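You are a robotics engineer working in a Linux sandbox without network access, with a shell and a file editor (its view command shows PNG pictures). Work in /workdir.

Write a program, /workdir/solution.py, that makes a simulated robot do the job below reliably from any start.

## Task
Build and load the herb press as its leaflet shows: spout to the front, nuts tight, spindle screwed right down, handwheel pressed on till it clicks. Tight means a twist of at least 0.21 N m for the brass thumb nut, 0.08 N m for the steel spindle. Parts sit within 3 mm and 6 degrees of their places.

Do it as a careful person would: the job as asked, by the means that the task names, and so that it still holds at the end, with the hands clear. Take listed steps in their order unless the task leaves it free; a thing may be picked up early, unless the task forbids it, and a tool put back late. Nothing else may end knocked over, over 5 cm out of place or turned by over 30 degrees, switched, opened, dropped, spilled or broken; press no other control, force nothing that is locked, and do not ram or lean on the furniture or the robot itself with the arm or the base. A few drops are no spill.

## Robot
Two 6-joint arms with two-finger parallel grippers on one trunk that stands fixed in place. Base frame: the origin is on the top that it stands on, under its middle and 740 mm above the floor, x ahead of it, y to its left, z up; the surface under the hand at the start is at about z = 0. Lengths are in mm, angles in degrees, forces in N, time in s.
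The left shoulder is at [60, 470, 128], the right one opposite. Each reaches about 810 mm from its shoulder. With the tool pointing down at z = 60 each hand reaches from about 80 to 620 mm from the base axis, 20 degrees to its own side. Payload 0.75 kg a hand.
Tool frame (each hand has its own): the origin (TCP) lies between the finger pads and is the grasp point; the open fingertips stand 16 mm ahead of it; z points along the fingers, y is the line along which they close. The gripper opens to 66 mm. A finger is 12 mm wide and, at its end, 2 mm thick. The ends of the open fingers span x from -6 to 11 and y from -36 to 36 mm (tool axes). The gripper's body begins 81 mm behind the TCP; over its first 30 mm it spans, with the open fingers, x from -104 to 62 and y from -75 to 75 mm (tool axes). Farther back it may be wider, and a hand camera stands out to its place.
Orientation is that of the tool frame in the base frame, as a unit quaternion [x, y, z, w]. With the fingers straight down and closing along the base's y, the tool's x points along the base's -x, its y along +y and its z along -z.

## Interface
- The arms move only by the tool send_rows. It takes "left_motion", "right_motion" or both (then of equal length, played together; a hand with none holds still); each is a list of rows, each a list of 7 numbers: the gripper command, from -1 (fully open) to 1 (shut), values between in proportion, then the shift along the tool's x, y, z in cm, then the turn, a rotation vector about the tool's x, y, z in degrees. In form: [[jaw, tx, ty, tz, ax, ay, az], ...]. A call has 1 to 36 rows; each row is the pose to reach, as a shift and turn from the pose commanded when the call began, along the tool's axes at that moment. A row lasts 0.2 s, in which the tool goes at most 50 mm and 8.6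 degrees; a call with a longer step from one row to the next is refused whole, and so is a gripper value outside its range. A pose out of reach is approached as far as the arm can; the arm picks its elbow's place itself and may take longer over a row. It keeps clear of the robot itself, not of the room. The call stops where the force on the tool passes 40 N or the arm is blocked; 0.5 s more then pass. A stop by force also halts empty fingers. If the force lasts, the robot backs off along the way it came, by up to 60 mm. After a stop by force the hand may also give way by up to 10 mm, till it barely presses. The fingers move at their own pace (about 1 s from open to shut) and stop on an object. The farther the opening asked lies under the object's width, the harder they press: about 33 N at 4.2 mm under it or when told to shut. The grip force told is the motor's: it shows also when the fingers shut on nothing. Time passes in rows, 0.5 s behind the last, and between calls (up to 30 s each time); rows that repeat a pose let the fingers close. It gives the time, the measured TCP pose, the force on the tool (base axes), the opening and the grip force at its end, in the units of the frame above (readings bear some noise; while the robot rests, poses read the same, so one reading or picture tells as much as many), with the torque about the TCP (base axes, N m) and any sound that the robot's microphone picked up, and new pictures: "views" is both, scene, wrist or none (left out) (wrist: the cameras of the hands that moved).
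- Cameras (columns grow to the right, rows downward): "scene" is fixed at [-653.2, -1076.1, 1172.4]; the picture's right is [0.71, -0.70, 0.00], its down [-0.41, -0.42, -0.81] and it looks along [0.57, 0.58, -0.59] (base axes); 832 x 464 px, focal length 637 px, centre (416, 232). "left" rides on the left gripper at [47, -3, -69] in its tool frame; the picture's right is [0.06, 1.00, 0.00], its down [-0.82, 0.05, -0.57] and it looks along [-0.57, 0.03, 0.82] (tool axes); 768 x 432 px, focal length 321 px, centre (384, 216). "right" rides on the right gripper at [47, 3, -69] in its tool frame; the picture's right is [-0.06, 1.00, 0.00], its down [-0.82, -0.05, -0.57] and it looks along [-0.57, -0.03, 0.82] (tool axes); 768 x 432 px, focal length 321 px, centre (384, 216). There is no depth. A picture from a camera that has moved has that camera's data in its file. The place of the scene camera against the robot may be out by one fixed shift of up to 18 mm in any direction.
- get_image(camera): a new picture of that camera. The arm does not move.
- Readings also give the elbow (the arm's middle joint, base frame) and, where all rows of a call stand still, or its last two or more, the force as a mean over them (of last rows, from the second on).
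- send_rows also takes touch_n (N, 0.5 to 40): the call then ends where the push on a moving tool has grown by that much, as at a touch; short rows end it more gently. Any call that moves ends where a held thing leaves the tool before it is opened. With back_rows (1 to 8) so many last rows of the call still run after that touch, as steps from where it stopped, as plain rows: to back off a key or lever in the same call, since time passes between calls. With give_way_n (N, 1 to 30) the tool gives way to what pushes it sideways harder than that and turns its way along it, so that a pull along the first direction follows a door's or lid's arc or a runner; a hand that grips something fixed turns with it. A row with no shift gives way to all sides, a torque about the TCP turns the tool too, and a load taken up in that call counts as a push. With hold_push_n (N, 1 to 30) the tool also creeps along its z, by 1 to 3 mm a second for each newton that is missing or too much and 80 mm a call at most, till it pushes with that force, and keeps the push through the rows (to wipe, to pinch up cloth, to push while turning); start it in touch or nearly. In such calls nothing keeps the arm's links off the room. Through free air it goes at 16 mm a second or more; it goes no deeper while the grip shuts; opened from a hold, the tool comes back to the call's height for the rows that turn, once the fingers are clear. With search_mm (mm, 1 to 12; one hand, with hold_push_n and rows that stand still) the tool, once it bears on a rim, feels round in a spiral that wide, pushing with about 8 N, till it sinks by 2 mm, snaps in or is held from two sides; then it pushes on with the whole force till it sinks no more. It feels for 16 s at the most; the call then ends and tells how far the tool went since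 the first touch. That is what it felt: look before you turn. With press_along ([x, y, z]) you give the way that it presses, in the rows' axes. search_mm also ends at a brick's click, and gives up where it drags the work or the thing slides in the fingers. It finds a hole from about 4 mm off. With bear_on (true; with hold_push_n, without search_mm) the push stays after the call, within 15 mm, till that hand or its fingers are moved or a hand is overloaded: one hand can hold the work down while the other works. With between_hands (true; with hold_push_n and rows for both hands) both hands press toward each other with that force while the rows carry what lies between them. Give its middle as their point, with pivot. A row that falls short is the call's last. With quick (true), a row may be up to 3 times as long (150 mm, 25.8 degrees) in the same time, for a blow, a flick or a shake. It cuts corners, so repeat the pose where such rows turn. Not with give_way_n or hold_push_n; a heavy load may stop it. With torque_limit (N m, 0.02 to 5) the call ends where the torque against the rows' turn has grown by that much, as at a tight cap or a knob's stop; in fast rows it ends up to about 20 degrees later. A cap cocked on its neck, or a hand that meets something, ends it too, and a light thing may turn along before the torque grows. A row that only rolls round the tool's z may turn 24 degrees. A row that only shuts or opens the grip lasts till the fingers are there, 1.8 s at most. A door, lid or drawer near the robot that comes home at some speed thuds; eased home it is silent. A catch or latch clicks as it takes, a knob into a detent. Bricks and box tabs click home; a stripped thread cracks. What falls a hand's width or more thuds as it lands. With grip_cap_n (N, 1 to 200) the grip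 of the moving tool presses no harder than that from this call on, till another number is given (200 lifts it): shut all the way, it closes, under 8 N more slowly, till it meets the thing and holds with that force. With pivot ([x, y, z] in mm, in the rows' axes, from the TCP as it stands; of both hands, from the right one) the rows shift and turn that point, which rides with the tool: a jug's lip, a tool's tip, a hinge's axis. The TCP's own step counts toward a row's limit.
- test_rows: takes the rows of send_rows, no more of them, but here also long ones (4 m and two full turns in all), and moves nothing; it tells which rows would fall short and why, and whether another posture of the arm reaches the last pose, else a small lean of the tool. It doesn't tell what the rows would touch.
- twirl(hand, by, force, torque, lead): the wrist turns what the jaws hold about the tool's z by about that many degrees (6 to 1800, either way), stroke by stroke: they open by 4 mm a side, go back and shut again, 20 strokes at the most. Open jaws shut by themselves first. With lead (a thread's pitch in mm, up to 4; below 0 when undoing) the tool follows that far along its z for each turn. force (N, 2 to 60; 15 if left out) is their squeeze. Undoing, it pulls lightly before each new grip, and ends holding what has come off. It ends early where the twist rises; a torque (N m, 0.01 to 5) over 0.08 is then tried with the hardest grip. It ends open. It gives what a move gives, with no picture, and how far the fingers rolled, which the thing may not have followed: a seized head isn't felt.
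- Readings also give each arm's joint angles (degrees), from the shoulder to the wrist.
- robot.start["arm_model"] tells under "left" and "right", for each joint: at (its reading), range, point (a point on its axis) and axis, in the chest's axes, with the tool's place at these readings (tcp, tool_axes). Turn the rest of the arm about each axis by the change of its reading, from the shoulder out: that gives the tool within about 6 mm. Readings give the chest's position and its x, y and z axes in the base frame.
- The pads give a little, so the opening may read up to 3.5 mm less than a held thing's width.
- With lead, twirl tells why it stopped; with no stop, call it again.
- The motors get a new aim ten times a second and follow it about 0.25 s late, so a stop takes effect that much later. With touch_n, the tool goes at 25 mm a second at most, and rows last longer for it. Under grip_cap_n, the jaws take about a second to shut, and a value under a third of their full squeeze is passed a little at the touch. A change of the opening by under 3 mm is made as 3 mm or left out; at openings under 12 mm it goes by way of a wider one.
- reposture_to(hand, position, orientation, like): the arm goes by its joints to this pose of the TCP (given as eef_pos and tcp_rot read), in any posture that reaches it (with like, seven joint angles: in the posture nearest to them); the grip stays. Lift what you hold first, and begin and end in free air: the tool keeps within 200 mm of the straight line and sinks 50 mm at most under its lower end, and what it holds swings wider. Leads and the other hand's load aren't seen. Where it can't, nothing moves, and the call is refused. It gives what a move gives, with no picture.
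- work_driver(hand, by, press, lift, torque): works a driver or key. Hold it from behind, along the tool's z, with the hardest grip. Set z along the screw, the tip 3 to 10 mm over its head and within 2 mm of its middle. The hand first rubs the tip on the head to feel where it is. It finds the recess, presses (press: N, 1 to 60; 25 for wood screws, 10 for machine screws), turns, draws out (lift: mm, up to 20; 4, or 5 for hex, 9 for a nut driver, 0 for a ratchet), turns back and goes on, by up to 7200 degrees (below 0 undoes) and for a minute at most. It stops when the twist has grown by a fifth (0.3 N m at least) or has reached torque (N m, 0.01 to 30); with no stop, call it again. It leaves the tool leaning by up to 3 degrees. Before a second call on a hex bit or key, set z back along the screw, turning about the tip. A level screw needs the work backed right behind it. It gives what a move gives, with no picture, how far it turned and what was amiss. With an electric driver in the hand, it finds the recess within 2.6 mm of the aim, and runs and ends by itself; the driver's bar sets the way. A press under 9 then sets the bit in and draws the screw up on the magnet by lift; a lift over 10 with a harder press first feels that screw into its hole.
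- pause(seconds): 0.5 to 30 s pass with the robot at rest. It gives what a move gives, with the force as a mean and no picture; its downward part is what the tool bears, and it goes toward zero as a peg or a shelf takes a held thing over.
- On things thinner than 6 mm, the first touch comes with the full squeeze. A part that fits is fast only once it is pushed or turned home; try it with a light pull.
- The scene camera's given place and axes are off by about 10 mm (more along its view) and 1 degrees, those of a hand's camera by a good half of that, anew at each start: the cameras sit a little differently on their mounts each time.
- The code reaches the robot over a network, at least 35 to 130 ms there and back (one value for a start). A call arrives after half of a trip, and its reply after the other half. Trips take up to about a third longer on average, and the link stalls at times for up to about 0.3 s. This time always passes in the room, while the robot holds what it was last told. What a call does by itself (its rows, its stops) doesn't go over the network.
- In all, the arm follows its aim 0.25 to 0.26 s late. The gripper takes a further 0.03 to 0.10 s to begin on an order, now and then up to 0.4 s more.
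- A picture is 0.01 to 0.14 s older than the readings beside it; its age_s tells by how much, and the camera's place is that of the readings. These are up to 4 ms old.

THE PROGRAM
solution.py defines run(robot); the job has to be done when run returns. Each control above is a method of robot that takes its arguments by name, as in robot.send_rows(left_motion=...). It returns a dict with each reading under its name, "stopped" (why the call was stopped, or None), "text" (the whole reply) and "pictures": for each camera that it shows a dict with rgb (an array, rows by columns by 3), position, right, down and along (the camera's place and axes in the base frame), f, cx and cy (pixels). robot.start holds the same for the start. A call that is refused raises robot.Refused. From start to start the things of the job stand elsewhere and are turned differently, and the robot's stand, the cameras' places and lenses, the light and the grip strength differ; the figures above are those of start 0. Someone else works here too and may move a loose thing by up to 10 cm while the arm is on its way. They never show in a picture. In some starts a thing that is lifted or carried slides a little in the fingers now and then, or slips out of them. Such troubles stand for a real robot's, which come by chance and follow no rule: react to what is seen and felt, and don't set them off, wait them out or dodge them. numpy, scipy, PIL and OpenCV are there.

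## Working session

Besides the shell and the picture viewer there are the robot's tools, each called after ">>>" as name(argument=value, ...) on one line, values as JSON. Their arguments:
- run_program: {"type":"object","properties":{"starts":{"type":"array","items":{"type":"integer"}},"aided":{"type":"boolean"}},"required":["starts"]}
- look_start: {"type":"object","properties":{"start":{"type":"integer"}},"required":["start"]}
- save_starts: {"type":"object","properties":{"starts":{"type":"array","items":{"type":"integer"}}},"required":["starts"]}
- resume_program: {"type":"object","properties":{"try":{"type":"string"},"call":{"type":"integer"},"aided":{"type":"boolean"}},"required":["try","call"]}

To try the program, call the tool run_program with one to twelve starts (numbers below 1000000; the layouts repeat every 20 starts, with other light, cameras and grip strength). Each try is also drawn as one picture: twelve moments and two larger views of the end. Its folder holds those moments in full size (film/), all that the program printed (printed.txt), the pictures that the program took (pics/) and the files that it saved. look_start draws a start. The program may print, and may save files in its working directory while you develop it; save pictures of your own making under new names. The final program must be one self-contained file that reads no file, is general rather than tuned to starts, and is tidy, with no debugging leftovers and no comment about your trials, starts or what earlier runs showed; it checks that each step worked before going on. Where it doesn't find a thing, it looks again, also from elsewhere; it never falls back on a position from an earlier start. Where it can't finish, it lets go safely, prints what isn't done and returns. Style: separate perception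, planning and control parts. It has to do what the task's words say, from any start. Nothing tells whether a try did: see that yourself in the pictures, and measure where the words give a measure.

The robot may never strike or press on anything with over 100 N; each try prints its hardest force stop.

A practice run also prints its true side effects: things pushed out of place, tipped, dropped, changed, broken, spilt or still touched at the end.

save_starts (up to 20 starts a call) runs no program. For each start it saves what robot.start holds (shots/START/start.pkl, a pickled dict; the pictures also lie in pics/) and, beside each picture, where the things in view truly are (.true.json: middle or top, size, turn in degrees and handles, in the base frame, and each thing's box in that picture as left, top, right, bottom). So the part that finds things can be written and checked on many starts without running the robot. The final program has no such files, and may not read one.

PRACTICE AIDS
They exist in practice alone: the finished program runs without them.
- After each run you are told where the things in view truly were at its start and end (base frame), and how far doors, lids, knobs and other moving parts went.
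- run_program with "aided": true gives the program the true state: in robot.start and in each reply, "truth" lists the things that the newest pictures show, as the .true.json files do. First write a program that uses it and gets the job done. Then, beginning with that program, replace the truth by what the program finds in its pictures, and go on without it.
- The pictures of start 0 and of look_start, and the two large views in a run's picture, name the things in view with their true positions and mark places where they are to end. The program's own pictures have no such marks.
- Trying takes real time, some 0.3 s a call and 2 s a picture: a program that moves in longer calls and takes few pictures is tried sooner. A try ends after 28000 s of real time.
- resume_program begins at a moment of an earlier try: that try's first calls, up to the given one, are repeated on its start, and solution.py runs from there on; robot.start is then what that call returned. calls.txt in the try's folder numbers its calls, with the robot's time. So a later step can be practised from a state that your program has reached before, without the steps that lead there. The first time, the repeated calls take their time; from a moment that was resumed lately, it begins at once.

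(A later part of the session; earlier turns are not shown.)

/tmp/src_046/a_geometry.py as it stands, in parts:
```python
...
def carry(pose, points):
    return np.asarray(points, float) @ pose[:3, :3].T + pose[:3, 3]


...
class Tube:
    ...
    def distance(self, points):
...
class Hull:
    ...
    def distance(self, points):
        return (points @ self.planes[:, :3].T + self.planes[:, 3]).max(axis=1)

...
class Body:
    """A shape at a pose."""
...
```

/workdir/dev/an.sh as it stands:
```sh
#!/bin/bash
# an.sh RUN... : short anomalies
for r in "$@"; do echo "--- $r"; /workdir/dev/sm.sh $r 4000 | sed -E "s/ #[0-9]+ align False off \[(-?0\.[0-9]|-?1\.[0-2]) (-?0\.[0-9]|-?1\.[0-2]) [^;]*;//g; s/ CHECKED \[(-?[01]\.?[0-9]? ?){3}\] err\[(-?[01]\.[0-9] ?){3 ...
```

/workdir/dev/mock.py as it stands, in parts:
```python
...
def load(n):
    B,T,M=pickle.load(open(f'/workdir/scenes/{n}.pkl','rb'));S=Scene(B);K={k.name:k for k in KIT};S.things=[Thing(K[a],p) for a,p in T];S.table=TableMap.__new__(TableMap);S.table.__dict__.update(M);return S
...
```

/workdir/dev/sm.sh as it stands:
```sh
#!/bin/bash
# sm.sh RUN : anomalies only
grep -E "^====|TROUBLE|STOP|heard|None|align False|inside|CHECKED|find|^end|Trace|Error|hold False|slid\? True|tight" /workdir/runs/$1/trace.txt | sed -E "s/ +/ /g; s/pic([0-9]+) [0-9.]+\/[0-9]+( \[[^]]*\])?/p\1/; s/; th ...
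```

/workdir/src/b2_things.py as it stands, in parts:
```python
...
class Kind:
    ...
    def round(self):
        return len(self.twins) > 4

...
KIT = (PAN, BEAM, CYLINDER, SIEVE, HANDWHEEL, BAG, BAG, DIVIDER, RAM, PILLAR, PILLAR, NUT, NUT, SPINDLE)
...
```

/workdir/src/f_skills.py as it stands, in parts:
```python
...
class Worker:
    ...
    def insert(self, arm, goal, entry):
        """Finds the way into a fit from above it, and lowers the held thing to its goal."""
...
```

```bash
cd /workdir; dev/an.sh 048_start14; awk '/==== .* herb bag/,0' runs/048_start16/trace.txt | cut -c1-230 | head -150
```

```text
--- 048_start14
 #41 drip pan; ok; #70 sieve; ok; #96 cylinder; ok; #128 herb bag; inside True 105 [.20 -.11 -2.77] [.01 .22 .00] err[0.2 -0.4 0.0] tilt 0; ok; #159 divider; inside True 152 [-.11 .17 -1.06] [.00 .00 .96] err[-0.8 -0.4 0.0] tilt 0; ok; #187 herb bag; inside True 160 [.20 -.32 -1.36] [.02 .94 .00] err[0.2 -0.4 0.0] tilt 0; ok; #216 ram; ok; #241 pillar; ok; #283 pillar; ok; #337 crossbeam; ok; #368 thumb nut; ok; #449 tq; .13 .19 .23 .27 .35 .39 T; .25 .19 .14 .27 .38 T; ok; #470 thumb nut; ok; #553 tq; .19 .26 .29 .37 T; .22 .07 .18 .23 .29 #571 {} STOP row 2 (right hand): the held thing left the tool; .05 .02 -.02 .01 .02 .03 -.00 .01 .00 tight False; #589 tq; .11 .18 .28 .29 .36 T; .19 .13 .13 .22 .35 .28 .26 .23 .16 T; ok; #612 spindle; ok; #707 tq; .14 .15 .16 .31 T; .27 .20 T; ok; #728 handwheel; ok; #772 {} heard: snap; ok;end 776 1221.6 1321 56;  

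==== #155 t=249.2 herb bag
#155 t=249.2 PICK herb bag left 0 True [-81.3 0.8 0.0][0.0 0.0 0.0]
  #158 pic43 0.55/243 [0.4 -0.7 0.5]     locate herb bag 0.64/108 [-80.4 0.7 -0.1][-0.0 0.0 -15.0] err[1.6 -0.3 -0.1] true[-82 1 10] tilt 0
  #159 align True off [-0.1 -0.8 0.0 0.1 0.2 -0.3] h5.3 [-63 29 86 -0 64 -54]
  #160 pic44 0.54/183 [0.0 -0.2 0.0]     locate herb bag 0.61/107 [-80.1 0.7 0.0][-0.0 0.0 -15.0] err[1.9 -0.3 0.0] true[-82 1 10] tilt 0
  #160 align True off [-0.3 -1.0 0.0 0.1 0.2 -0.3] h5.1 [-63 29 86 -0 64 -54]
  #161 align True off [0.3 -0.7 0.0 -0.5 -0.1 -0.1] h1.3 
  #163 dip to 12.0 short 0.4 xy [0.6 -0.0] F [-0.7, 0.1, -0.2]
  #164 gripped gap 41.9 31.1 [0.6 0.0 0.4 0.0 0.4 0.0]
  #166 pic45 0.59/114 [-0.0 0.1 -0.0]     hold True 0.63/107 0.63/107 [0.6 0.0 0.2 0.0 0.4 -0.0] [-79.6 1.4 27.7][0.1 0.1 -14.7]  err[1.4 -0.6 -0.3] true[-81 2 38] tilt 0
  #168 pic46 0.56/118 [-0.0 -0.1 0.0]     hold True 0.72/107 0.72/107 [0.6 0.1 0.0 0.0 0.3 -0.0] [2.4 -0.7 139.7][0.0 0.1 -45.0]  err[0.4 -0.6 -0.3] true[2 0 150] tilt 0
  #169 align True off [1.2 0.3 0.0 -0.1 -0.1 -0.1] h4.2 [-55 33 64 -0 81 -16]
  #170 pic47 0.55/103 [-0.2 -0.0 -0.0]     slid? False 0.70/107 0.71/107  err[0.7 -0.2 0.2] true[2 -1 96] tilt 1
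  #175 align True off [-0.1 -0.0 0.0 0.1 0.0 -0.1] h6.1 
     raised 1.5
  #177 dip to 78.0 short 0.2 xy [0.5 0.1] F [0.7, -0.1, 2.1]
     let go gap 51.9
  #180 pic48 0.59/139 [0.1 0.0 0.1]     locate cylinder 0.30/276 None
     inside False 156 [-0.12 0.18 -0.16] [0.00 0.16 0.82]  err[-10.6 -2.1 -3.0] true[12 1 36] tilt 11
  #182 pic49 0.59/467 [-0.3 0.4 0.0]     locate cylinder 0.29/302 None
     inside False 160 [-0.11 0.16 -0.27] [0.01 0.22 0.74]  err[-10.6 -2.1 -3.0] true[12 1 36] tilt 11
  #184 pic50 0.52/300 [-0.2 -0.0 0.1]     locate cylinder 0.16/262 None
     inside False 59 [-0.11 0.19 -0.32] [0.00 0.00 0.99]  err[-10.6 -2.1 -3.0] true[12 1 36] tilt 11
  #184 TROUBLE the herb bag is not in its place
==== #184 t=289.9 herb bag
  #185 pic51 0.53/300 [-0.0 0.0 0.1]     locate cylinder 0.16/263 None
     inside False 59 [-0.11 0.18 -0.21] [0.00 0.00 0.99]  err[-10.6 -2.1 -3.0] true[12 1 36] tilt 11
  #187 pic52 0.62/194 [-0.0 -0.1 -0.2]     locate cylinder 0.29/313 None
     inside False 160 [-0.11 0.17 -0.15] [0.01 0.08 0.88]  err[-10.6 -2.1 -3.0] true[12 1 36] tilt 11
  #189 pic53 0.53/297 [-0.0 0.1 -0.1]     locate cylinder 0.16/263 None
     inside False 59 [-0.12 0.19 -0.24] [0.00 0.00 0.99]  err[-10.6 -2.1 -3.0] true[12 1 36] tilt 11
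  #189 TROUBLE the herb bag is not in its place
  #193 pic54 0.54/708 [0.2 0.1 -0.3]  #195 pic55 0.57/502 [0.2 -0.1 0.1]  find 2 0.13 [-59.0 144.7 36.9][-56.2 -11.2 -168.7] 90  err[-80.8 141.7 0.9] true[12 1 36] tilt 11
  #197 pic56 0.53/701 [0.1 -0.2 0.1]  #199 pic57 0.58/450 [0.0 -0.2 0.1]  find 4 0.26 [39.6 172.7 38.9][-56.3 -10.6 -169.3] 90  err[17.8 169.8 2.9] true[12 1 36] tilt 11
  #201 pic58 0.51/382 [-0.1 0.2 -0.6]  #203 pic59 0.68/178 [-0.2 0.1 -0.2]  find 6 0.23 [16.0 -3.3 43.1][49.5 24.7 26.5] 105  err[12.6 0.0 4.5] true[12 1 36] tilt 11
  #206 pic60 0.54/601 [0.1 0.4 0.3]  #208 pic61 0.47/212 [0.1 0.2 0.3]  find 8 0.14 [41.0 -202.4 0.0][0.0 0.0 0.0] 0  err[29.0 -203.4 -26.0] true[12 1 36] tilt 11
  #210 pic62 0.57/220 [-0.2 0.5 0.4]  #212 pic63 0.55/453 [-0.3 -0.0 0.3]  find 10 0.4 [299.2 -158.5 21.4][-41.3 -39.8 -136.1] 90  err[-5.0 -1.4 11.4] true[297 -164 10] tilt 0
  #214 pic64 0.00/0   #216 pic65 0.00/0   find 12 0.28 [286.4 -157.1 21.4][45.4 -34.9 -37.5] 90  err[-2.7 0.8 11.4] true[297 -164 10] tilt 0
  find 12 0.49 [304.1 -162.0 21.4][-53.9 -19.5 -160.1] 90  err[-2.3 -1.4 11.4] true[297 -164 10] tilt 0
  #218 pic66 0.00/0   #220 pic67 0.00/0   find 14 0.7 [297.8 -164.2 0.0][0.0 0.0 0.0] 0  err[0.8 -0.2 0.0] true[297 -164 10] tilt 0
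#220 t=366.2 PICK herb bag right 35 True [297.8 -164.2 0.0][0.0 0.0 0.0]
  #223 pic68 0.00/0      locate herb bag 0.00/0 None
  #223 TROUBLE the herb bag is not where it was
==== #223 t=372.8 herb bag
  #226 pic69 0.00/0   #228 pic70 0.00/0   find 2 0.55 [298.2 -163.8 0.0][0.0 0.0 0.0] 0  err[1.2 0.2 0.0] true[297 -164 10] tilt 0
  #230 pic71 0.00/0   #232 pic72 0.00/0   find 4 0.77 [298.1 -164.2 0.0][0.0 0.0 0.0] 0  err[1.1 -0.2 0.0] true[297 -164 10] tilt 0
#232 t=385.6 PICK herb bag right 35 True [295.9 -163.8 0.0][0.0 0.0 0.0]
  #235 pic73 0.00/0      locate herb bag 0.64/11 None
  #235 TROUBLE the herb bag is not where it was
==== #235 t=391.7 herb bag
  #238 pic74 0.00/0   #240 pic75 0.00/0   find 2 0.52 [297.2 -165.1 0.0][0.0 0.0 0.0] 0  err[0.2 -1.1 0.0] true[297 -164 10] tilt 0
  #242 pic76 0.00/0   #244 pic77 0.00/0   find 4 0.45 [286.8 -161.0 21.4][53.1 -21.6 -22.1] 90  err[-0.9 -0.8 11.4] true[297 -164 10] tilt 0
#244 t=404.0 PICK herb bag right -35 True [298.1 -164.2 0.0][0.0 0.0 0.0]
  #247 pic78 0.00/0      locate herb bag 0.77/59 [297.2 -164.6 -1.2][0.1 0.0 -135.0] err[0.2 -0.6 -1.2] true[297 -164 10] tilt 0
  #248 align True off [0.1 -0.5 -0.0 -0.1 0.1 -0.1] h8.0 [29 52 51 13 43 158]
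  #249 pic79 0.00/0      locate herb bag 0.75/53 [297.4 -164.7 -1.5][0.1 0.0 -135.0] err[0.4 -0.7 -1.5] true[297 -164 10] tilt 0
  #249 align True off [-0.2 -0.4 -0.0 -0.1 0.1 -0.1] h8.3 [29 52 51 13 43 158]
  #250 align True off [0.6 -0.3 -0.0 -0.0 -0.1 -0.1] h7.0 
  #254 dip to 8.9 short -0.0 xy [0.1 -0.1] F [0.8, 0.2, 1.4]
  #255 gripped gap 42.1 30.8 [-0.1 0.0 -0.1 0.0 -0.2 0.0]
  #257 pic80 0.00/0      hold True 0.68/82 0.73/86 [2.5 0.1 -1.2 0.0 -0.2 0.0] [295.9 -163.6 21.6][0.5 0.2 -134.4]  err[-0.0 -0.5 -3.4] true[296 -163 35] tilt 1
  #263 pic81 0.57/269 [0.2 -0.2 0.0]     hold True 0.73/85 0.74/86 [2.9 0.1 -1.8 0.0 -0.2 0.0] [2.2 -1.6 139.0][-0.2 -0.0 -165.2]  err[0.1 -0.6 -2.0] true[2 -1 151] tilt 1
  #264 align True off [-0.4 1.1 0.0 0.2 0.1 0.0] h5.5 [71 36 68 -34 58 -109]
  #265 pic82 0.60/333 [-0.2 0.0 0.1]     slid? False 0.71/85 0.72/85  err[0.1 -0.5 -2.3] true[1 1 100] tilt 2
  #269 align True off [-0.2 0.4 0.0 0.2 0.1 -0.0] h5.6 
     raised 6.5
  #272 dip to 83.0 short -1.2 xy [-0.1 0.4] F [-0.1, -0.7, -0.3]
     let go gap 52.0
  #275 pic83 0.61/339 [-0.0 -0.0 -0.1]     locate cylinder 0.28/210 None
     inside False 160 [-0.10 0.17 -0.26] [0.00 0.23 0.73]  err[-10.6 -2.1 -3.0] true[12 1 36] tilt 11
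  #277 pic84 0.66/141 [-0.3 -0.0 -0.3]     locate cylinder 0.23/267 None
     inside False 160 [0.00 0.01 -1.36] [0.03 0.43 0.45]  err[-10.6 -2.1 -3.0] true[12 1 36] tilt 11
  #280 pic85 0.54/375 [-0.1 -0.2 -0.1]     locate cylinder 0.17/266 None
     inside False 58 [-0.11 0.19 -0.16] [0.00 0.00 0.98]  err[-10.6 -2.1 -3.0] true[12 1 36] tilt 11
  #280 TROUBLE the herb bag is not in its place
==== #280 t=471.3 herb bag
  #281 pic86 0.54/373 [-0.0 -0.0 0.1]     locate cylinder 0.19/266 None
     inside False 58 [-0.11 0.19 -0.21] [0.00 0.00 0.97]  err[-10.6 -2.1 -3.0] true[12 1 36] tilt 11
  #283 pic87 0.50/526 [-0.1 -0.1 -0.5]     locate cylinder 0.20/270 None
     inside False 91 [-0.12 0.19 -0.11] [0.00 0.00 0.93]  err[-10.6 -2.1 -3.0] true[12 1 36] tilt 11
  #285 pic88 0.52/403 [-0.1 -0.1 -0.0]     locate cylinder 0.18/265 None
     inside False 62 [-0.11 0.19 -0.25] [0.00 0.00 0.96]  err[-10.6 -2.1 -3.0] true[12 1 36] tilt 11
  #285 TROUBLE the herb bag is not in its place
  #288 pic89 0.52/743 [0.2 0.2 -0.4]  #290 pic90 0.60/605 [-0.2 0.2 -0.3]  find 2 0.6 [-2.7 46.8 35.7][-0.3 -24.0 89.3] 25  err[0.2 -0.3 -0.2] true[-3 43 45] tilt 155
  #293 pic91 0.56/498 [-0.5 -0.1 -0.2]  #295 pic92 0.57/514 [-0.0 0.0 0.1]  find 4 0.58 [-1.3 46.2 35.1][-8.8 -21.8 67.9] 24  err[0.1 -0.6 -0.8] true[-3 43 45] tilt 155
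#295 t=500.6 PICK herb bag left -8 True [-1.3 46.2 35.1][-8.8 -21.8 67.9]
  #298 pic93 0.64/257 [-0.0 -0.1 -0.3]     locate herb bag 0.68/53 [-1.2 46.8 34.5][-8.4 -21.9 85.3] err[0.3 0.0 -1.4] true[-3 43 45] tilt 155
  #299 align True off [-0.7 0.2 0.0 0.0 -0.0 0.1] h5.4 [-59 31 74 14 83 -151]
  #300 pic94 0.60/179 [-0.1 -0.0 0.0]     locate herb bag 0.75/42 [-1.3 47.5 34.2][-8.3 -22.0 85.5] err[0.2 0.6 -1.7] true[-3 43 45] tilt 155
  #300 align True off [-0.7 -0.4 0.0 0.0 0.0 -0.1] h5.7 [-59 31 74 14 83 -151]
  #301 align True off [-0.4 -0.5 0.0 -0.1 -0.1 -0.2] h3.7 
  #303 dip to 46.0 short -1.7 xy [-0.8 0.7] F [-1.3, 1.0, 0.7]
  #304 gripped gap 42.8 31.3 [0.1 0.0 -1.7 0.0 0.1 0.0]
  #306 pic95 0.53/98 [-0.0 -0.0 0.1]     hold True 0.56/119 0.58/119 [-0.7 0.0 -3.7 -0.0 0.1 -0.0] [-2.8 48.5 59.8][-8.3 -22.0 85.3]  err[-0.2 0.6 -1.1] true[-4 44 70] tilt 155
  #309 pic96 0.57/212 [-0.1 0.1 0.0]     hold True 0.61/119 0.61/119 [-0.4 -0.0 -4.4 -0.0 0.1 -0.0] [0.8 -0.8 138.9][-0.3 -0.1 -45.0]  err[-0.3 -0.9 -1.1] true[1 0 150] tilt 169
  #310 align True off [-0.7 0.3 0.0 0.0 0.1 -0.1] h1.6 [-55 41 52 -2 94 -15]
  #311 pic97 0.55/148 [-0.2 -0.2 0.2]     slid? False 0.53/119 0.53/119  err[-0.2 -0.2 -0.2] true[1 -1 94] tilt 170
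  #314 align True off [0.0 -0.4 0.0 0.0 0.0 -0.0] h4.4 
     raised 6.5
  #316 dip to 83.0 short -0.3 xy [0.4 -0.4] F [0.6, -0.4, 1.3]
     let go gap 51.8
  #319 pic98 0.57/242 [-0.0 0.0 -0.0]     locate cylinder 0.26/277 None
     inside False 160 [-0.04 0.08 -0.90] [0.00 0.18 0.48]  err[-10.6 -2.1 -3.0] true[12 1 36] tilt 11
  #321 pic99 0.60/437 [0.1 0.2 -0.0]     locate cylinder 0.27/306 None
     inside False 160 [-0.04 0.10 -0.67] [0.01 0.22 0.52]  err[-10.6 -2.1 -3.0] true[12 1 36] tilt 11
  #323 pic100 0.53/303 [-0.1 0.0 0.2]     locate cylinder 0.19/269 None
     inside False 59 [0.00 0.05 -0.93] [0.00 0.01 0.28]  err[-10.6 -2.1 -3.0] true[12 1 36] tilt 11
  #323 TROUBLE the herb bag is not in its place
==== #323 t=544.6 herb bag
  #324 pic101 0.53/303 [-0.0 0.0 0.1]     locate cylinder 0.18/316 None
     inside False 59 [0.00 0.04 -0.99] [0.00 0.01 0.27]  err[-10.6 -2.1 -3.0] true[12 1 36] tilt 11
  #326 pic102 0.61/193 [-0.0 0.1 -0.1]     locate cylinder 0.24/325 None
     inside False 160 [-0.06 0.11 -0.60] [0.00 0.08 0.58]  err[-10.6 -2.1 -3.0] true[12 1 36] tilt 11
  #328 pic103 0.53/304 [-0.1 0.1 -0.0]     locate cylinder 0.18/316 None
     inside False 59 [-0.00 0.05 -0.83] [0.00 0.00 0.30]  err[-10.6 -2.1 -3.0] true[12 1 36] tilt 11
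  #328 TROUBLE the herb bag is not in its place
  #331 pic104 0.55/709 [0.3 -0.2 -0.2]  #333 pic105 0.56/505 [0.4 -0.1 0.3]  find 2 0.09 [-53.4 147.1 12.0][-6.8 4.4 -33.0] 8  err[-66.6 146.9 -14.1] true[12 1 36] tilt 11
  #335 pic106 0.52/702 [0.0 -0.1 -0.0]  #337 pic107 0.58/448 [0.2 -0.3 0.2]  find 4 0.26 [40.0 173.0 38.5][-56.3 -10.5 -169.4] 90  err[18.2 170.2 2.5] true[12 1 36] tilt 11
  #339 pic108 0.52/381 [-0.1 0.1 -0.5]  #341 pic109 0.68/175 [-0.1 -0.4 -0.2]  find 6 0.19 [46.0 173.0 36.0][-56.5 -8.9 9.0] 86  err[24.2 170.4 0.7] true[12 1 36] tilt 11
  #344 pic110 0.52/586 [0.2 -0.0 0.0]  #346 pic111 0.47/212 [0.1 0.1 0.1]  find 8 0.15 [40.1 -206.4 1.2][10.2 11.8 -130.9] 16  err[29.8 -205.4 -25.2] true[12 1 36] tilt 11
  #348 pic112 0.56/220 [-0.1 0.3 0.2]  #350 pic113 0.55/453 [-0.1 0.0 0.2]  find 10 0.13 [41.9 -19.7 36.6][-52.6 22.7 -23.3] 89  err[20.7 -16.7 0.7] true[12 1 36] tilt 11
  find 10 0.14 [-384.5 62.3 24.9][0.0 0.0 0.0] 0  err[-396.5 61.3 -1.1] true[12 1 36] tilt 11
  #353 pic114 0.00/0   #355 pic115 0.67/39 [-0.1 0.0 -0.1]  find 12 0.16 [-50.8 264.3 5.7][17.3 8.3 -154.4] 20  err[-59.8 264.8 -20.9] true[12 1 36] tilt 11
  find 12 0.08 [-306.4 -60.5 29.1][57.2 2.6 2.6] 90  err[-308.5 -61.1 -6.9] true[12 1 36] tilt 11
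  #357 pic116 0.00/0   #359 pic117 0.00/0   find 14 0.14 [81.0 319.6 27.5][6.3 -57.0 -83.7] 90  err[70.1 308.7 -8.5] true[12 1 36] tilt 11
  #362 pic118 0.00/0   #364 pic119 0.58/252 [-0.2 0.4 0.4]  find 16 0.08 [-33.0 -497.7 25.3][11.2 -54.6 -78.5] 103  err[-43.1 -508.2 -13.0] true[12 1 36] tilt 11
  #366 pic120 0.00/0   #368 pic121 0.00/0   find 18 0.1 [31.5 -505.3 21.4][2.1 57.3 87.9] 90  err[19.9 -496.3 -14.6] true[12 1 36] tilt 11
  #371 pic122 0.00/0   #373 pic123 0.00/0   find 20 0.06 [-207.3 387.4 0.0][0.0 0.0 0.0] 0  err[-219.3 386.4 -26.0] true[12 1 36] tilt 11
  #378 pic124 0.00/0   find 21 0.07 [-250.9 -444.5 3.3][5.0 -15.0 108.5] 16  err[-262.0 -448.1 -23.1] true[12 1 36] tilt 11
  #378 TROUBLE the herb bag was not found
==== #378 t=674.9 herb bag
  #379 pic125 0.00/0      inside False 0 [0.00 0.00 0.00] [0.00 0.00 0.01]  err[-10.6 -2.1 -3.0] true[12 1 36] tilt 11
  #381 pic126 0.67/271 [-0.0 0.1 -0.0]     locate cylinder 0.23/235 None
     inside False 160 [0.20 -0.39 -1.20] [0.02 0.57 0.29]  err[-10.6 -2.1 -3.0] true[12 1 36] tilt 11
  #384 pic127 0.55/418 [0.0 -0.1 0.2]     locate cylinder 0.19/314 None
     inside False 58 [-0.03 0.08 -0.72] [0.00 0.00 0.40]  err[-10.6 -2.1 -3.0] true[12 1 36] tilt 11
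  #384 TROUBLE the herb bag is not in its place
  #386 pic128 0.56/736 [-0.0 -0.0 -0.4]  #388 pic129 0.62/591 [-0.2 0.1 0.0]  find 2 0.34 [51.5 186.2 4.4][0.0 0.0 0.0] 0  err[39.5 185.2 -21.6] true[12 1 36] tilt 11
  #391 pic130 0.50/180 [-0.4 -0.3 -0.0]  #393 pic131 0.54/80 [-0.1 -0.3 0.2]  find 4 0.29 [61.5 183.9 22.3][-53.8 -19.7 -159.9] 90  err[40.2 179.5 -13.7] true[12 1 36] tilt 11
  find 4 0.2 [-135.4 82.4 42.1][0.0 0.0 0.0] 0  err[-147.4 81.4 16.1] true[12 1 36] tilt 11
  #395 pic132 0.52/704 [0.1 -0.1 0.0]  #397 pic133 0.59/445 [0.1 -0.2 0.1]  find 6 0.22 [54.5 178.0 26.2][-55.0 -16.1 -163.7] 90  err[32.9 174.2 -9.8] true[12 1 36] tilt 11
  #399 pic134 0.51/387 [-0.1 0.1 -0.4]  #401 pic135 0.69/176 [-0.1 0.1 -0.3]  find 8 0.23 [55.7 177.8 21.4][-55.8 -13.1 -166.7] 90  err[34.0 174.6 -14.6] true[12 1 36] tilt 11
  #404 pic136 0.54/592 [-0.1 0.0 -0.1]  #406 pic137 0.47/212 [0.1 0.0 0.1]  find 10 0.15 [39.9 -206.7 1.4][10.2 12.1 -130.1] 16  err[29.7 -205.6 -25.0] true[12 1 36] tilt 11
  #408 pic138 0.56/225 [-0.0 0.3 0.2]  #410 pic139 0.54/451 [0.0 0.0 0.2]  find 12 0.17 [22.3 -13.6 27.3][-21.8 53.0 112.3] 90  err[6.5 -5.4 -8.7] true[12 1 36] tilt 11
  find 12 0.15 [-410.4 88.1 10.1][0.0 0.0 0.0] 0  err[-422.4 87.1 -15.9] true[12 1 36] tilt 11
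  #413 pic140 0.00/0   #415 pic141 0.64/30   find 14 0.16 [-50.9 266.2 7.6][16.3 4.0 -166.1] 17  err[-60.1 265.9 -18.9] true[12 1 36] tilt 11
  find 14 0.09 [-294.9 -67.0 25.8][11.7 -17.6 123.6] 22  err[-304.9 -71.1 -0.9] true[12 1 36] tilt 11
  #417 pic142 0.00/0   #419 pic143 0.00/0   find 16 0.13 [48.8 401.2 0.0][0.0 0.0 0.0] 0  err[36.8 400.2 -26.0] true[12 1 36] tilt 11
  #422 pic144 0.00/0   #424 pic145 0.59/243 [0.2 0.0 0.2]  find 18 0.07 [-52.8 -558.9 4.8][22.1 0.4 -178.9] 23  err[-61.0 -559.8 -22.0] true[12 1 36] tilt 11
  #426 pic146 0.00/0   #428 pic147 0.00/0   find 20 0.06 [21.0 -519.2 31.4][-57.2 2.9 177.1] 90  err[-1.0 -519.7 -4.6] true[12 1 36] tilt 11
```

View /workdir/runs/048_start16/film.png

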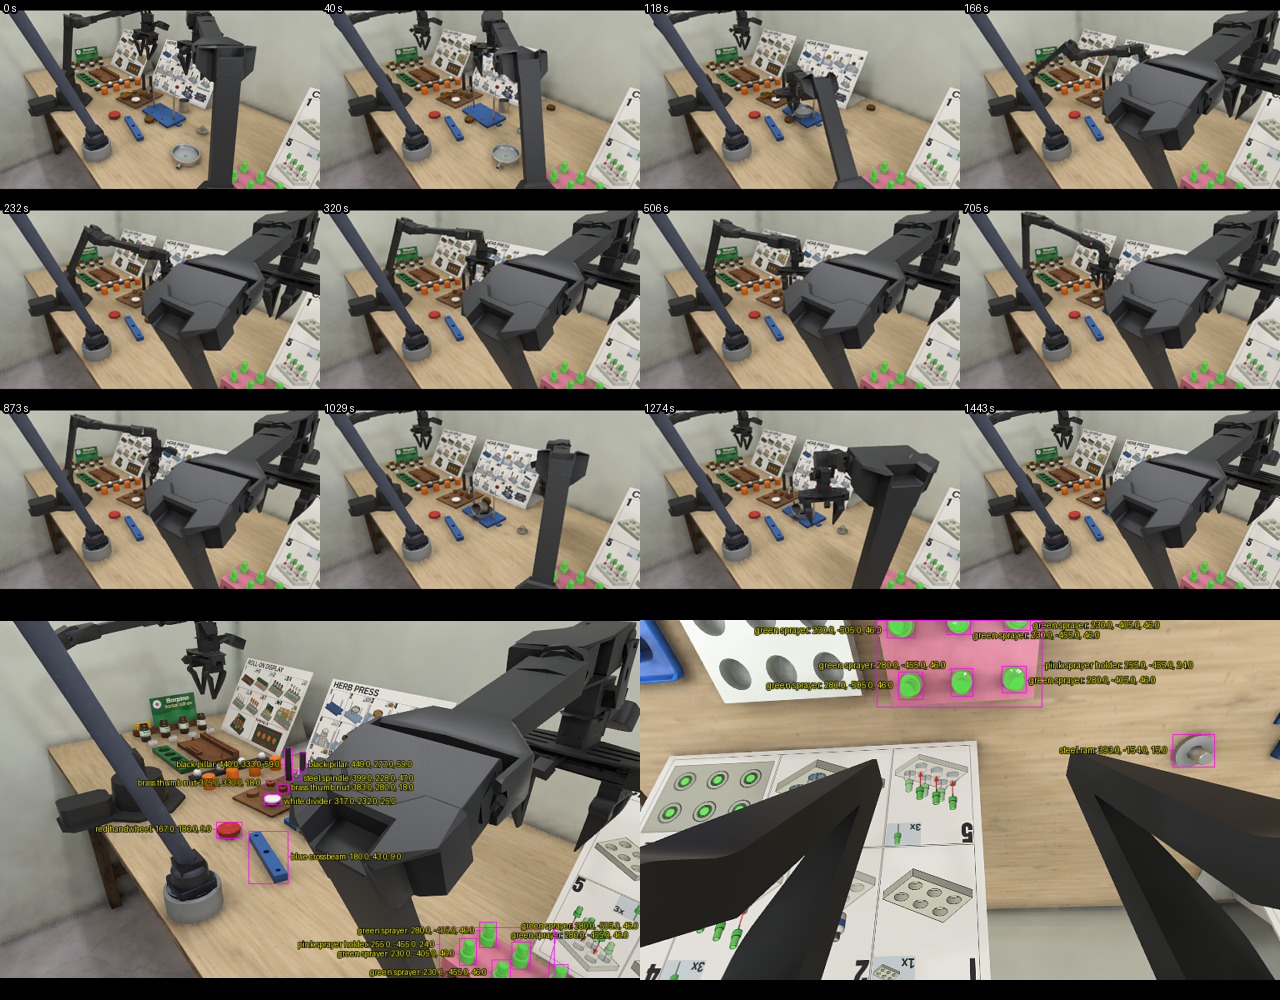

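```bash
cd /workdir; awk '/==== .* cylinder/,/==== .* herb bag/' runs/048_start16/trace.txt | cut -c1-220; cat dev/logs.py; cat > /tmp/tr.py <<'E'
import sys,pickle,numpy as np
sys.path.insert(0,'dev')
P,B=pickle.load(open(f'runs/{sys.argv[1]}/log.pkl','rb'))
last={}
for i,p in enumerate(P):
    for t in p.get('truth') or []:
        if t['name'] in sys.argv[2:]:
            c=tuple(t['centre'])+(t['tilt'],)
            if abs(c[0]-345)<60 and c[2]<80 and abs(c[1]-B[1,3])<70:
                if last.get(t['name'])!=c: print(i,p['n'],t['name'],c)
                last[t['name']]=c
E
timeout 100 python3 /tmp/tr.py 048_start16 'drip pan' 'brass sieve' 'perforated cylinder' 'herb bag' | head -40
```

```text
==== #94 t=160.3 cylinder
#94 t=160.3 PICK cylinder left 8 True [106.7 -27.6 0.0][0.0 0.0 0.0]
  #97 pic30 0.62/89 [-1.0 0.3 -1.1]     locate cylinder 0.54/362 [106.1 -28.0 0.2][-0.1 -0.0 -45.0] err[0.0 -0.0 0.2] true[106 -28 30] tilt 0
  #98 align True off [-0.4 -0.3 0.0 0.1 0.2 0.0] h3.7 [-49 51 38 0 82 -9]
  #99 pic31 0.59/98 [-0.0 -0.3 0.5]     locate cylinder 0.44/358 [105.9 -28.0 -0.5][0.6 -0.5 -45.0] err[0.2 -0.3 -0.5] true[106 -28 30] tilt 0
  #99 align True off [-0.9 -0.1 0.0 -0.3 -0.5 0.0] h5.0 [-49 51 38 0 82 -9]
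  #101 align True off [-0.5 -0.4 0.0 -0.1 0.0 -0.0] h3.8 
  #103 dip to 44.0 short -0.4 xy [-1.0 0.8] F [-3.4, 4.6, -1.2]
  #104 gripped gap 49.9 31.2 [-1.5 0.0 -0.2 0.0 -0.3 0.0]
  #106 pic32 0.61/110 [0.1 -0.1 0.1]     hold True 0.39/352 0.41/352 [-0.6 0.1 -0.5 -0.1 -0.7 0.1] [104.9 -26.9 25.8][0.4 -0.3 -45.0]  err[0.1 -0.1 -0.2] true[105 -27 56] tilt 0
  #108 pic33 0.59/483 [0.1 -0.4 0.1]     hold True 0.59/350 0.59/350 [-0.4 0.0 -0.7 -0.0 -0.3 0.0] [-0.8 0.7 77.5][0.8 -0.5 -0.0]  err[0.6 -0.6 -0.5] true[-1 1 108] tilt 1
  #109 align True off [0.1 1.2 0.0 0.4 0.2 0.0] h4.5 [-58 31 73 7 71 -65]
  #110 pic34 0.61/341 [-0.2 -0.3 0.2]     slid? False 0.57/350 0.50/349  err[0.6 -0.2 -0.3] true[0 0 62] tilt 0
  #115 align True off [-0.2 -0.1 0.0 -0.0 0.1 0.1] h3.9 
  #120 dip to 23.0 short 0.9 xy [1.4 -0.5] F [-0.1, 1.9, 4.8]
     let go gap 59.8
  #123 pic35 0.60/468 [0.1 0.1 -0.0]     locate cylinder 0.54/334 [-0.0 -0.9 23.7][2.3 -0.3 0.0] err[0.2 -0.0 -0.3] true[1 -1 54] tilt 1
     CHECKED [2.4 -1.2 0.6]  err[0.2 -0.0 -0.3] true[1 -1 54] tilt 1
#123 t=201.0 PICK cylinder left 0 True [-0.0 -0.9 23.7][2.3 -0.3 0.0]
  #126 pic36 0.68/336 [-0.0 -0.0 -0.4]     locate cylinder 0.57/366 [0.2 -0.8 24.1][1.6 -0.4 -120.0] err[-0.0 0.0 0.1] true[1 -1 54] tilt 1
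  #127 align True off [1.1 0.0 0.0 -0.0 -0.3 0.2] h4.7 [-55 34 64 -1 82 59]
  #128 pic37 0.69/298 [0.0 -0.1 0.1]     locate cylinder 0.60/364 [0.4 -0.7 24.1][1.2 -0.6 -120.0] err[-0.0 -0.0 0.1] true[1 -1 54] tilt 1
  #128 align True off [1.2 -0.0 0.0 -0.2 0.1 0.2] h4.8 [-55 34 64 -1 82 59]
  #130 align True off [0.8 0.2 0.0 0.1 -0.2 -0.1] h4.3 
  #133 dip to 68.1 short 0.4 xy [0.7 -0.4] F [0.0, 0.4, 0.8]
  #134 gripped gap 50.1 30.8 [-0.1 0.0 0.4 0.0 -0.0 0.0]
  #136 pic38 0.69/164 [-0.1 0.0 -0.0]     hold True 0.64/359 0.65/359 [-1.2 0.2 -0.6 -0.2 -0.5 -0.0] [-0.2 -1.5 49.8][1.4 -0.4 -120.1]  err[-0.5 -0.7 -1.2] true[1 -1 81] tilt 2
  #138 pic39 0.71/94 [0.3 -0.1 0.0]     hold True 0.61/359 0.61/359 [-1.1 0.1 -0.8 -0.2 -0.6 -0.0] [0.2 0.0 82.8][-0.1 0.1 -45.0]  err[0.2 -0.9 -0.2] true[0 1 113] tilt 0
  #139 align True off [-0.8 -0.1 0.0 0.0 0.1 0.2] h3.7 [-55 34 67 -1 78 -16]
  #140 pic40 0.71/96 [-0.0 0.0 0.1]     slid? False 0.60/359 0.60/359  err[0.8 -0.9 -0.3] true[-1 0 61] tilt 0
  #145 align True off [-0.3 0.3 0.0 0.0 0.0 0.3] h3.8 
  #150 dip to 23.0 short 0.8 xy [0.9 -0.4] F [0.1, 1.0, 5.3]
     let go gap 60.1
  #153 pic41 0.69/212 [-0.1 -0.1 -0.0]     locate cylinder 0.61/334 [-0.0 -0.6 23.3][2.4 -1.4 0.0] err[0.2 -0.4 -0.8] true[1 -1 54] tilt 1
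  #155 pic42 0.62/559 [0.2 0.0 -0.2]     locate cylinder 0.62/362 [0.4 -0.6 24.0][1.0 -0.5 0.0] err[-0.1 0.2 0.0] true[1 -1 54] tilt 1
     CHECKED [1.4 -1.1 1.0]  err[-0.1 0.2 0.0] true[1 -1 54] tilt 1
==== #155 t=249.2 herb bag
from core import *
KN={k.name:k for k in KIT}
def loadlog(run):
    P,B=pickle.load(open(f'runs/{run}/log.pkl','rb'));return P,B
class LV(Shot):
    def __init__(s,p):
        View.__init__(s,dict(rgb=cv2.imdecode(p['jpg'],1)[:,:,::-1],f=p['f'],cx=384,cy=216),p['tool']@p['mount'],[Body(finger_shape(round(p['gap'])),p['tool'])])
        s.tool=p['tool'];s.camera=type('C',(),dict(wood=p['wood']));s.p=p
    def doubt(s,pt): return spread(.5,.1)
def tpose(t,B):
    n=t['name'].split()[-1];c=np.array(t['centre'],float);y=t['yaw']*DEG;k=[k for k in KIT if k.name.split()[-1]==n][0]
    c[2]-=k.height/2;R=rot_z(y+(np.pi/2 if n in('pan','crossbeam') else 0))
    if n=='pan': c+=R[:,0]*10.5
    return frame(c+B[:3,3]-[350,round(B[1,3]/50)*50,0],R)
def zoom(v,c,size,bodies=(),out=380,text='',blockers=()):
    p,d=v.project(c);s=size*v.focal/d;z=out/s
    im=cv2.warpAffine(v.rgb[:,:,::-1],np.array([[1/z,0,p[0]-s/2],[0,1/z,p[1]-s/2]]),(out,out),flags=cv2.INTER_CUBIC|cv2.WARP_INVERSE_MAP)
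    if len(bodies):
        e=outline(v,bodies,blockers)
        for q,t in zip(e.pixels,e.tints):cv2.circle(im,tuple(((q-p+s/2)*z*8).astype(int)),7,(0,255,0) if t.any() else (255,0,255),-1,cv2.LINE_AA,3)
    im=im[::-1,::-1].copy();cv2.putText(im,text,(4,14),0,.5,(0,0,255),1,cv2.LINE_AA);return im
if __name__=='__main__':
    # run  pic:kind[:t|n|b] ...   t=truth overlay, n=none, b=believed
    ims=[];P,B=loadlog(sys.argv[1])
    for a in sys.argv[2:]:
        if '_start' in a: P,B=loadlog(a);continue
        i,n,m,*sz=(a+':b').split(':')[:4] if a.count(':')<2 else a.split(':');p=P[int(i)];v=LV(p);k=[k for k in KIT if n in k.name][0]
        if m=='t' or (m=='n' and p['truth']): C=[tpose(t,B) for t in p['truth'] if t['name'].split()[-1]==k.name.split()[-1]]
        else: C=[T for nm,T in p['things'] if nm==k.name]
        T=min(C,key=lambda T:np.linalg.norm(T[:3,3]-v.tool[:3,3]))
        ims.append(zoom(v,carry(T,(0,0,k.face*.8)),float(sz[0]) if sz and sz[0]!='b' else k.radius*2.9,[] if m=='n' else [Body(k.shape,T)],text=a))
    grid(ims,4)
22 57 drip pan (340.0, 50.0, 35.0, 0)
23 71 drip pan (340.0, 50.0, 25.0, 1)
28 87 brass sieve (351.0, 50.0, 30.0, 1)
29 94 brass sieve (350.0, 51.0, 24.0, 1)
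34 110 perforated cylinder (350.0, 50.0, 62.0, 0)
35 123 brass sieve (350.0, 50.0, 24.0, 1)
35 123 perforated cylinder (351.0, 49.0, 54.0, 1)
40 140 perforated cylinder (349.0, 50.0, 61.0, 0)
41 153 perforated cylinder (351.0, 49.0, 54.0, 1)
45 166 drip pan (344.0, 50.0, 39.0, 15)
45 166 brass sieve (354.0, 50.0, 35.0, 15)
45 166 perforated cylinder (362.0, 48.0, 64.0, 15)
46 168 drip pan (339.0, 52.0, 24.0, 0)
46 168 brass sieve (349.0, 51.0, 23.0, 0)
46 168 perforated cylinder (322.0, 41.0, 55.0, 74)
48 180 herb bag (362.0, 51.0, 36.0, 11)
83 275 perforated cylinder (322.0, 40.0, 55.0, 74)
83 275 herb bag (347.0, 93.0, 45.0, 155)
84 277 herb bag (362.0, 51.0, 36.0, 11)
84 277 herb bag (347.0, 93.0, 45.0, 155)
85 280 herb bag (362.0, 51.0, 36.0, 11)
85 280 herb bag (347.0, 93.0, 45.0, 155)
86 281 herb bag (362.0, 51.0, 36.0, 11)
86 281 herb bag (347.0, 93.0, 45.0, 155)
87 283 herb bag (362.0, 51.0, 36.0, 11)
87 283 herb bag (347.0, 93.0, 45.0, 155)
88 285 herb bag (362.0, 51.0, 36.0, 11)
88 285 herb bag (347.0, 93.0, 45.0, 155)
89 288 herb bag (362.0, 51.0, 36.0, 11)
89 288 herb bag (347.0, 93.0, 45.0, 155)
90 290 herb bag (362.0, 51.0, 36.0, 11)
90 290 herb bag (347.0, 93.0, 45.0, 155)
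91 293 herb bag (362.0, 51.0, 36.0, 11)
91 293 herb bag (347.0, 93.0, 45.0, 155)
92 295 herb bag (362.0, 51.0, 36.0, 11)
92 295 herb bag (347.0, 93.0, 45.0, 155)
93 298 herb bag (362.0, 51.0, 36.0, 11)
93 298 herb bag (347.0, 93.0, 45.0, 155)
94 300 herb bag (362.0, 51.0, 36.0, 11)
94 300 herb bag (347.0, 93.0, 45.0, 155)Exception ignored on flushing sys.stdout:
BrokenPipeError: [Errno 32] Broken pipe
```

```bash
cd /workdir; ls scenes | head -50 | tr '\n' ' '; cat dev/core.py | head -30; cat > /tmp/sp.py <<'E'
import sys,pickle;sys.path.insert(0,'dev')
from core import *
K={k.name:k for k in KIT}
for n in range(20):
    B,T,M=pickle.load(open(f'scenes/{n}.pkl','rb'))
    col=carry(B,np.array([(x,y,z) for x in (-72,-66,-60) for y in (-4.6,0,4.6) for z in range(0,40,3)]))
    d=sorted((round(Body(K[a].shape,p).distance(col).min(),1),a) for a,p in T)
    print(n,d[:2])
E
timeout 100 python3 /tmp/sp.py; sed -n 95,305p src/a_geometry.py
```

```text
1.pkl 10.pkl 13.pkl 14.pkl 15.pkl 16.pkl 17.pkl 2.pkl 3.pkl 6.pkl r032_start7.pkl r033_start20.pkl r033_start23.pkl r034_start21.pkl r034_start28.pkl r037_start4.pkl r037_start5.pkl r038_start15.pkl r038_start2.pkl r039_start13.pkl r039_start6.pkl r042_start8.pkl r042_start9.pkl import pickle,sys,glob,json
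for f in sorted(glob.glob('/workdir/src/*.py')): exec(compile(open(f).read(),f,'exec'))
from plot import *
np.set_printoptions(precision=2,suppress=True,linewidth=200)
def campose(p):
    R=Rotation.from_matrix(np.array([p['right'],p['down'],p['along']]).T).as_matrix()
    return frame(p['position'],R)
def toolpose(r,h): return frame(r[h+'_eef_pos'],Rotation.from_quat(r[h+'_tcp_rot']).as_matrix())
def draw(view,bodies,blockers=(),z=2,crop=None,text=''):
    im=cv2.resize(view.rgb[:,:,::-1].clip(0,255).astype('u1'),None,fx=z,fy=z,interpolation=cv2.INTER_CUBIC)
    e=outline(view,bodies,blockers)
    for p,t in zip(e.pixels,e.tints): cv2.circle(im,tuple((((p+.5)*z-.5)*8).astype(int)),6,(0,255,0) if t.any() else (255,0,255),-1,cv2.LINE_AA,3)
    if crop is not None:
        if np.isscalar(crop):
            c=e.pixels.mean(0) if len(e) else np.array([384,216]); x=int(np.clip(c[0]-crop/2,0,768-crop));y=int(np.clip(c[1]-crop/2,0,432-crop));crop=(x,y,x+crop,y+crop)
        im=im[int(crop[1]*z):int(crop[1]*z)+int((crop[3]-crop[1])*z),int(crop[0]*z):int(crop[0]*z)+int((crop[2]-crop[0])*z)].copy()
    cv2.putText(im,text,(4,14),0,.5,(0,0,255),1,cv2.LINE_AA)
    return im
def calibrate_shape(build,par,free,groups,iters=4,sig=None,verbose=True):
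    """groups: list of dict(views=[(view,arg)], pose=4x4 (world motion), pivot, cov). build(par,arg)->[Body]"""
    for it in range(iters):
        n=len(free);H=np.diag([1/(sig or {}).get(k,5.)**2 for k in free]);g=np.zeros(n);keep=[];rs=[]
        wid=[2.5,1.6,1.1,.8][min(it,3)]
        for G in groups:
            A=[];B=[];Y=[];W=[]
            for view,arg in G['views']:
                mk=lambda p:[b.moved(G['pose']) for b in build(p,arg)]
                bodies=mk(par);e=outline(view,bodies)
                if len(e)<8: continue
                off,st=edge_candidates(view,e,np.ceil(2.5*wid+1),.8)


def shifted(pose, shift):
    return frame(shift) @ pose


def tilt_of(pose):
    """The angle between a pose's z axis and the vertical."""
    return np.arccos(np.clip(pose[2, 2], -1, 1))


def plumb(pose):
    """Whether a pose's z axis points nearly straight up or down."""
    return abs(pose[2, 2]) > 0.95


def yaw_of(pose):
    return np.arctan2(pose[1, 0], pose[0, 0])


def spread(shift, turn):
    """A pose covariance from standard deviations: mm and degrees, one or three of each."""
    return np.diag(np.r_[np.broadcast_to(shift, 3), np.broadcast_to(turn, 3) * DEG] ** 2)


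def stations(low, high, step):
    """Evenly spaced values from low to high, no more than a step apart."""
    return np.linspace(low, high, int(np.ceil((high - low) / step)) + 1)


class Tube:
    """An upright solid or hollow cylinder."""

    def __init__(self, radius, z0, z1, bore=0.0, at=(0, 0)):
        self.radius, self.bore, self.z0, self.z1 = radius, bore, z0, z1
        self.at = np.array(at, float)

    def crossed(self, eye, rays, far, grow):
        """Which of the segments from eye to eye + far * ray run through the solid."""
        dz = np.where(np.abs(rays[:, 2]) < 1e-9, 1e-9, rays[:, 2])
        ta, tb = (self.z0 - grow - eye[2]) / dz, (self.z1 + grow - eye[2]) / dz
        t0, t1 = np.maximum(np.minimum(ta, tb), 0), np.minimum(np.maximum(ta, tb), far)
        origin = eye[:2] - self.at
        a = rays[:, 0] ** 2 + rays[:, 1] ** 2 + 1e-12
        b = rays[:, :2] @ origin

        def squared(t):
            return a * t * t + 2 * b * t + origin @ origin

        nearest = squared(np.clip(-b / a, t0, t1))
        farthest = np.maximum(squared(t0), squared(t1))
        inner = max(self.bore - grow, 0) if self.bore else 0
        return (t1 > t0) & (nearest < (self.radius + grow) ** 2) & (farthest > inner ** 2)

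    def distance(self, points):
        radial = np.hypot(points[:, 0] - self.at[0], points[:, 1] - self.at[1])
        across = radial - self.radius
        if self.bore:
            across = np.maximum(across, self.bore - radial)
        along = np.maximum(self.z0 - points[:, 2], points[:, 2] - self.z1)
        outside = np.hypot(np.maximum(across, 0), np.maximum(along, 0))
        return outside + np.minimum(np.maximum(across, along), 0)

    def surface(self, step):
        """Points on the wall and on the top."""
        circles = [(self.radius, z) for z in stations(self.z0, self.z1, step)]
        circles += [(r, self.z1) for r in stations(self.bore, self.radius, step)[:-1]]
        return np.array([(*self.at + r * np.array([math.cos(a), math.sin(a)]), z) for r, z in circles
                         for a in stations(0, 2 * np.pi, min(step / (r + 1e-3), 1.1))[1:]])


class Hull:
    """The convex hull of some corners."""

    def __init__(self, corners):
        self.corners = np.array(corners, float)
        self.planes = np.unique(ConvexHull(self.corners).equations.round(6), axis=0)

    def crossed(self, eye, rays, far, grow):
        height = self.planes[:, :3] @ eye + self.planes[:, 3] - grow
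        slope = rays @ self.planes[:, :3].T
        slope = np.where(np.abs(slope) < 1e-9, 1e-9, slope)
        t = -height / slope
        enter = np.where(slope < 0, t, 0).max(axis=1)
        leave = np.where(slope > 0, t, np.inf).min(axis=1)
        return np.minimum(leave, far) > np.maximum(enter, 0)

    def distance(self, points):
        return (points @ self.planes[:, :3].T + self.planes[:, 3]).max(axis=1)

    def surface(self, step):
        """The corners, and points on those faces that are square to the axes."""
        axes = [stations(low, high, step) for low, high in zip(self.corners.min(axis=0), self.corners.max(axis=0))]
        points = np.array(list(itertools.product(*axes)))
        return np.vstack([self.corners, points[np.abs(self.distance(points)) < 0.01]])


def block(xs, ys, zs):
    return Hull(list(itertools.product(xs, ys, zs)))


class Shape:
    """A rigid thing: solids that hide and obstruct, and the edges that a camera can see.

    spacing is that of the samples along its edges. tint is the direction in colour space in which
    the thing differs from what lies behind its straight edges; without one, any change of colour counts.
    ripple tells how far the true outline strays from the modelled one. A soft thing shows only its silhouette.
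    """

    def __init__(self, spacing=1.5, tint=(0, 0, 0), ripple=0.0, soft=False):
        self.spacing, self.tint, self.ripple, self.soft = spacing, unit(tint), ripple, soft
        self.solids, self.barrels = [], []
        self.points, self.tangents = np.zeros((0, 3)), np.zeros((0, 3))
        self.straight = np.zeros(0, bool)

    def _add(self, points, tangents, straight):
        self.points = np.vstack([self.points, points])
        self.tangents = np.vstack([self.tangents, np.broadcast_to(tangents, points.shape)])
        self.straight = np.r_[self.straight, np.full(len(points), straight)]
        return self

    def _fractions(self, length):
        count = max(int(round(length) / self.spacing), 3)
        return (np.arange(count) + 0.5) / count

    def solid(self, *solids):
        self.solids += solids
        return self

    def ring(self, radius, z, at=(0, 0)):
        angles = 2 * np.pi * self._fractions(max(2 * np.pi * round(radius), 12 * self.spacing))
        c, s = np.cos(angles), np.sin(angles)
        points = np.c_[at[0] + radius * c, at[1] + radius * s, np.full(len(c), z)]
        return self._add(points, np.c_[-s, c, 0 * c], False)

    def line(self, a, b):
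        a, b = np.array(a, float), np.array(b, float)
        return self._add(a + np.outer(self._fractions(np.linalg.norm(b - a)), b - a), unit(b - a), True)

    def barrel(self, radius, a, b):
        """The two side lines of a cylinder from a to b, which depend on the viewpoint."""
        a, b = np.array(a, float), np.array(b, float)
        self.barrels.append((radius, a + np.outer(self._fractions(np.linalg.norm(b - a)), b - a), unit(b - a)))
        return self

    def drum(self, radius, z0, z1, bore=0.0):
        """An upright cylinder with its rims and side lines."""
        self.solid(Tube(radius, z0, z1, bore)).ring(radius, z1).ring(radius, z0).barrel(radius, z0 * UP, z1 * UP)
        return self.ring(bore, z1) if bore else self

    def slab(self, xs, ys, zs):
        """A box with its twelve edges."""
        self.solid(block(xs, ys, zs))
        for a, b in itertools.combinations(itertools.product(xs, ys, zs), 2):
            if sum(p != q for p, q in zip(a, b)) == 1:
                self.line(a, b)
        return self

    def cloud(self):
        return np.vstack([solid.surface(6.0) for solid in self.solids])

    def corners(self):
        return self.cloud[ConvexHull(self.cloud).vertices]

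    def edges(self, eye):
        """Edge points, their tangents and which lie on straight edges, as seen from eye in the shape's frame."""
        points, tangents = [self.points], [self.tangents]
        for radius, spine, axis in self.barrels:
            toward = eye - spine[0]
            toward = toward - axis * (toward @ axis)
            lean = min(radius / (np.linalg.norm(toward) + 1e-9), 0.99)
            for side in (-1, 1):
                normal = lean * unit(toward) + side * np.sqrt(1 - lean ** 2) * np.cross(axis, unit(toward))
                points.append(spine + radius * normal)
                tangents.append(np.broadcast_to(axis, spine.shape))
        points = np.vstack(points)
        return points, np.vstack(tangents), np.r_[self.straight, np.ones(len(points) - len(self.points), bool)]


@dataclass
class Body:
    """A shape at a pose."""
    shape: Shape
    pose: np.ndarray = field(default_factory=frame)

    @property
    def cloud(self):
        return carry(self.pose, self.shape.cloud)

    @property
    def bounds(self):
        corners = carry(self.pose, self.shape.corners)
        return corners.min(axis=0), corners.max(axis=0)

    def moved(self, by):
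        return Body(self.shape, by @ self.pose)

    def crossed(self, eye, rays, far, grow=0.0):
        eye, rays = carry(inverse(self.pose), eye), rays @ self.pose[:3, :3]
        hit = np.zeros(len(rays), bool)
        for solid in self.shape.solids:
            hit |= solid.crossed(eye, rays, far, grow)
        return hit

    def distance(self, points):
        points = carry(inverse(self.pose), points)
        return np.min([solid.distance(points) for solid in self.shape.solids], axis=0)

Traceback (most recent call last):
  File "/tmp/sp.py", line 5, in <module>
    B,T,M=pickle.load(open(f'scenes/{n}.pkl','rb'))
                      ~~~~^^^^^^^^^^^^^^^^^^^^^^^^
FileNotFoundError: [Errno 2] No such file or directory: 'scenes/0.pkl'
```

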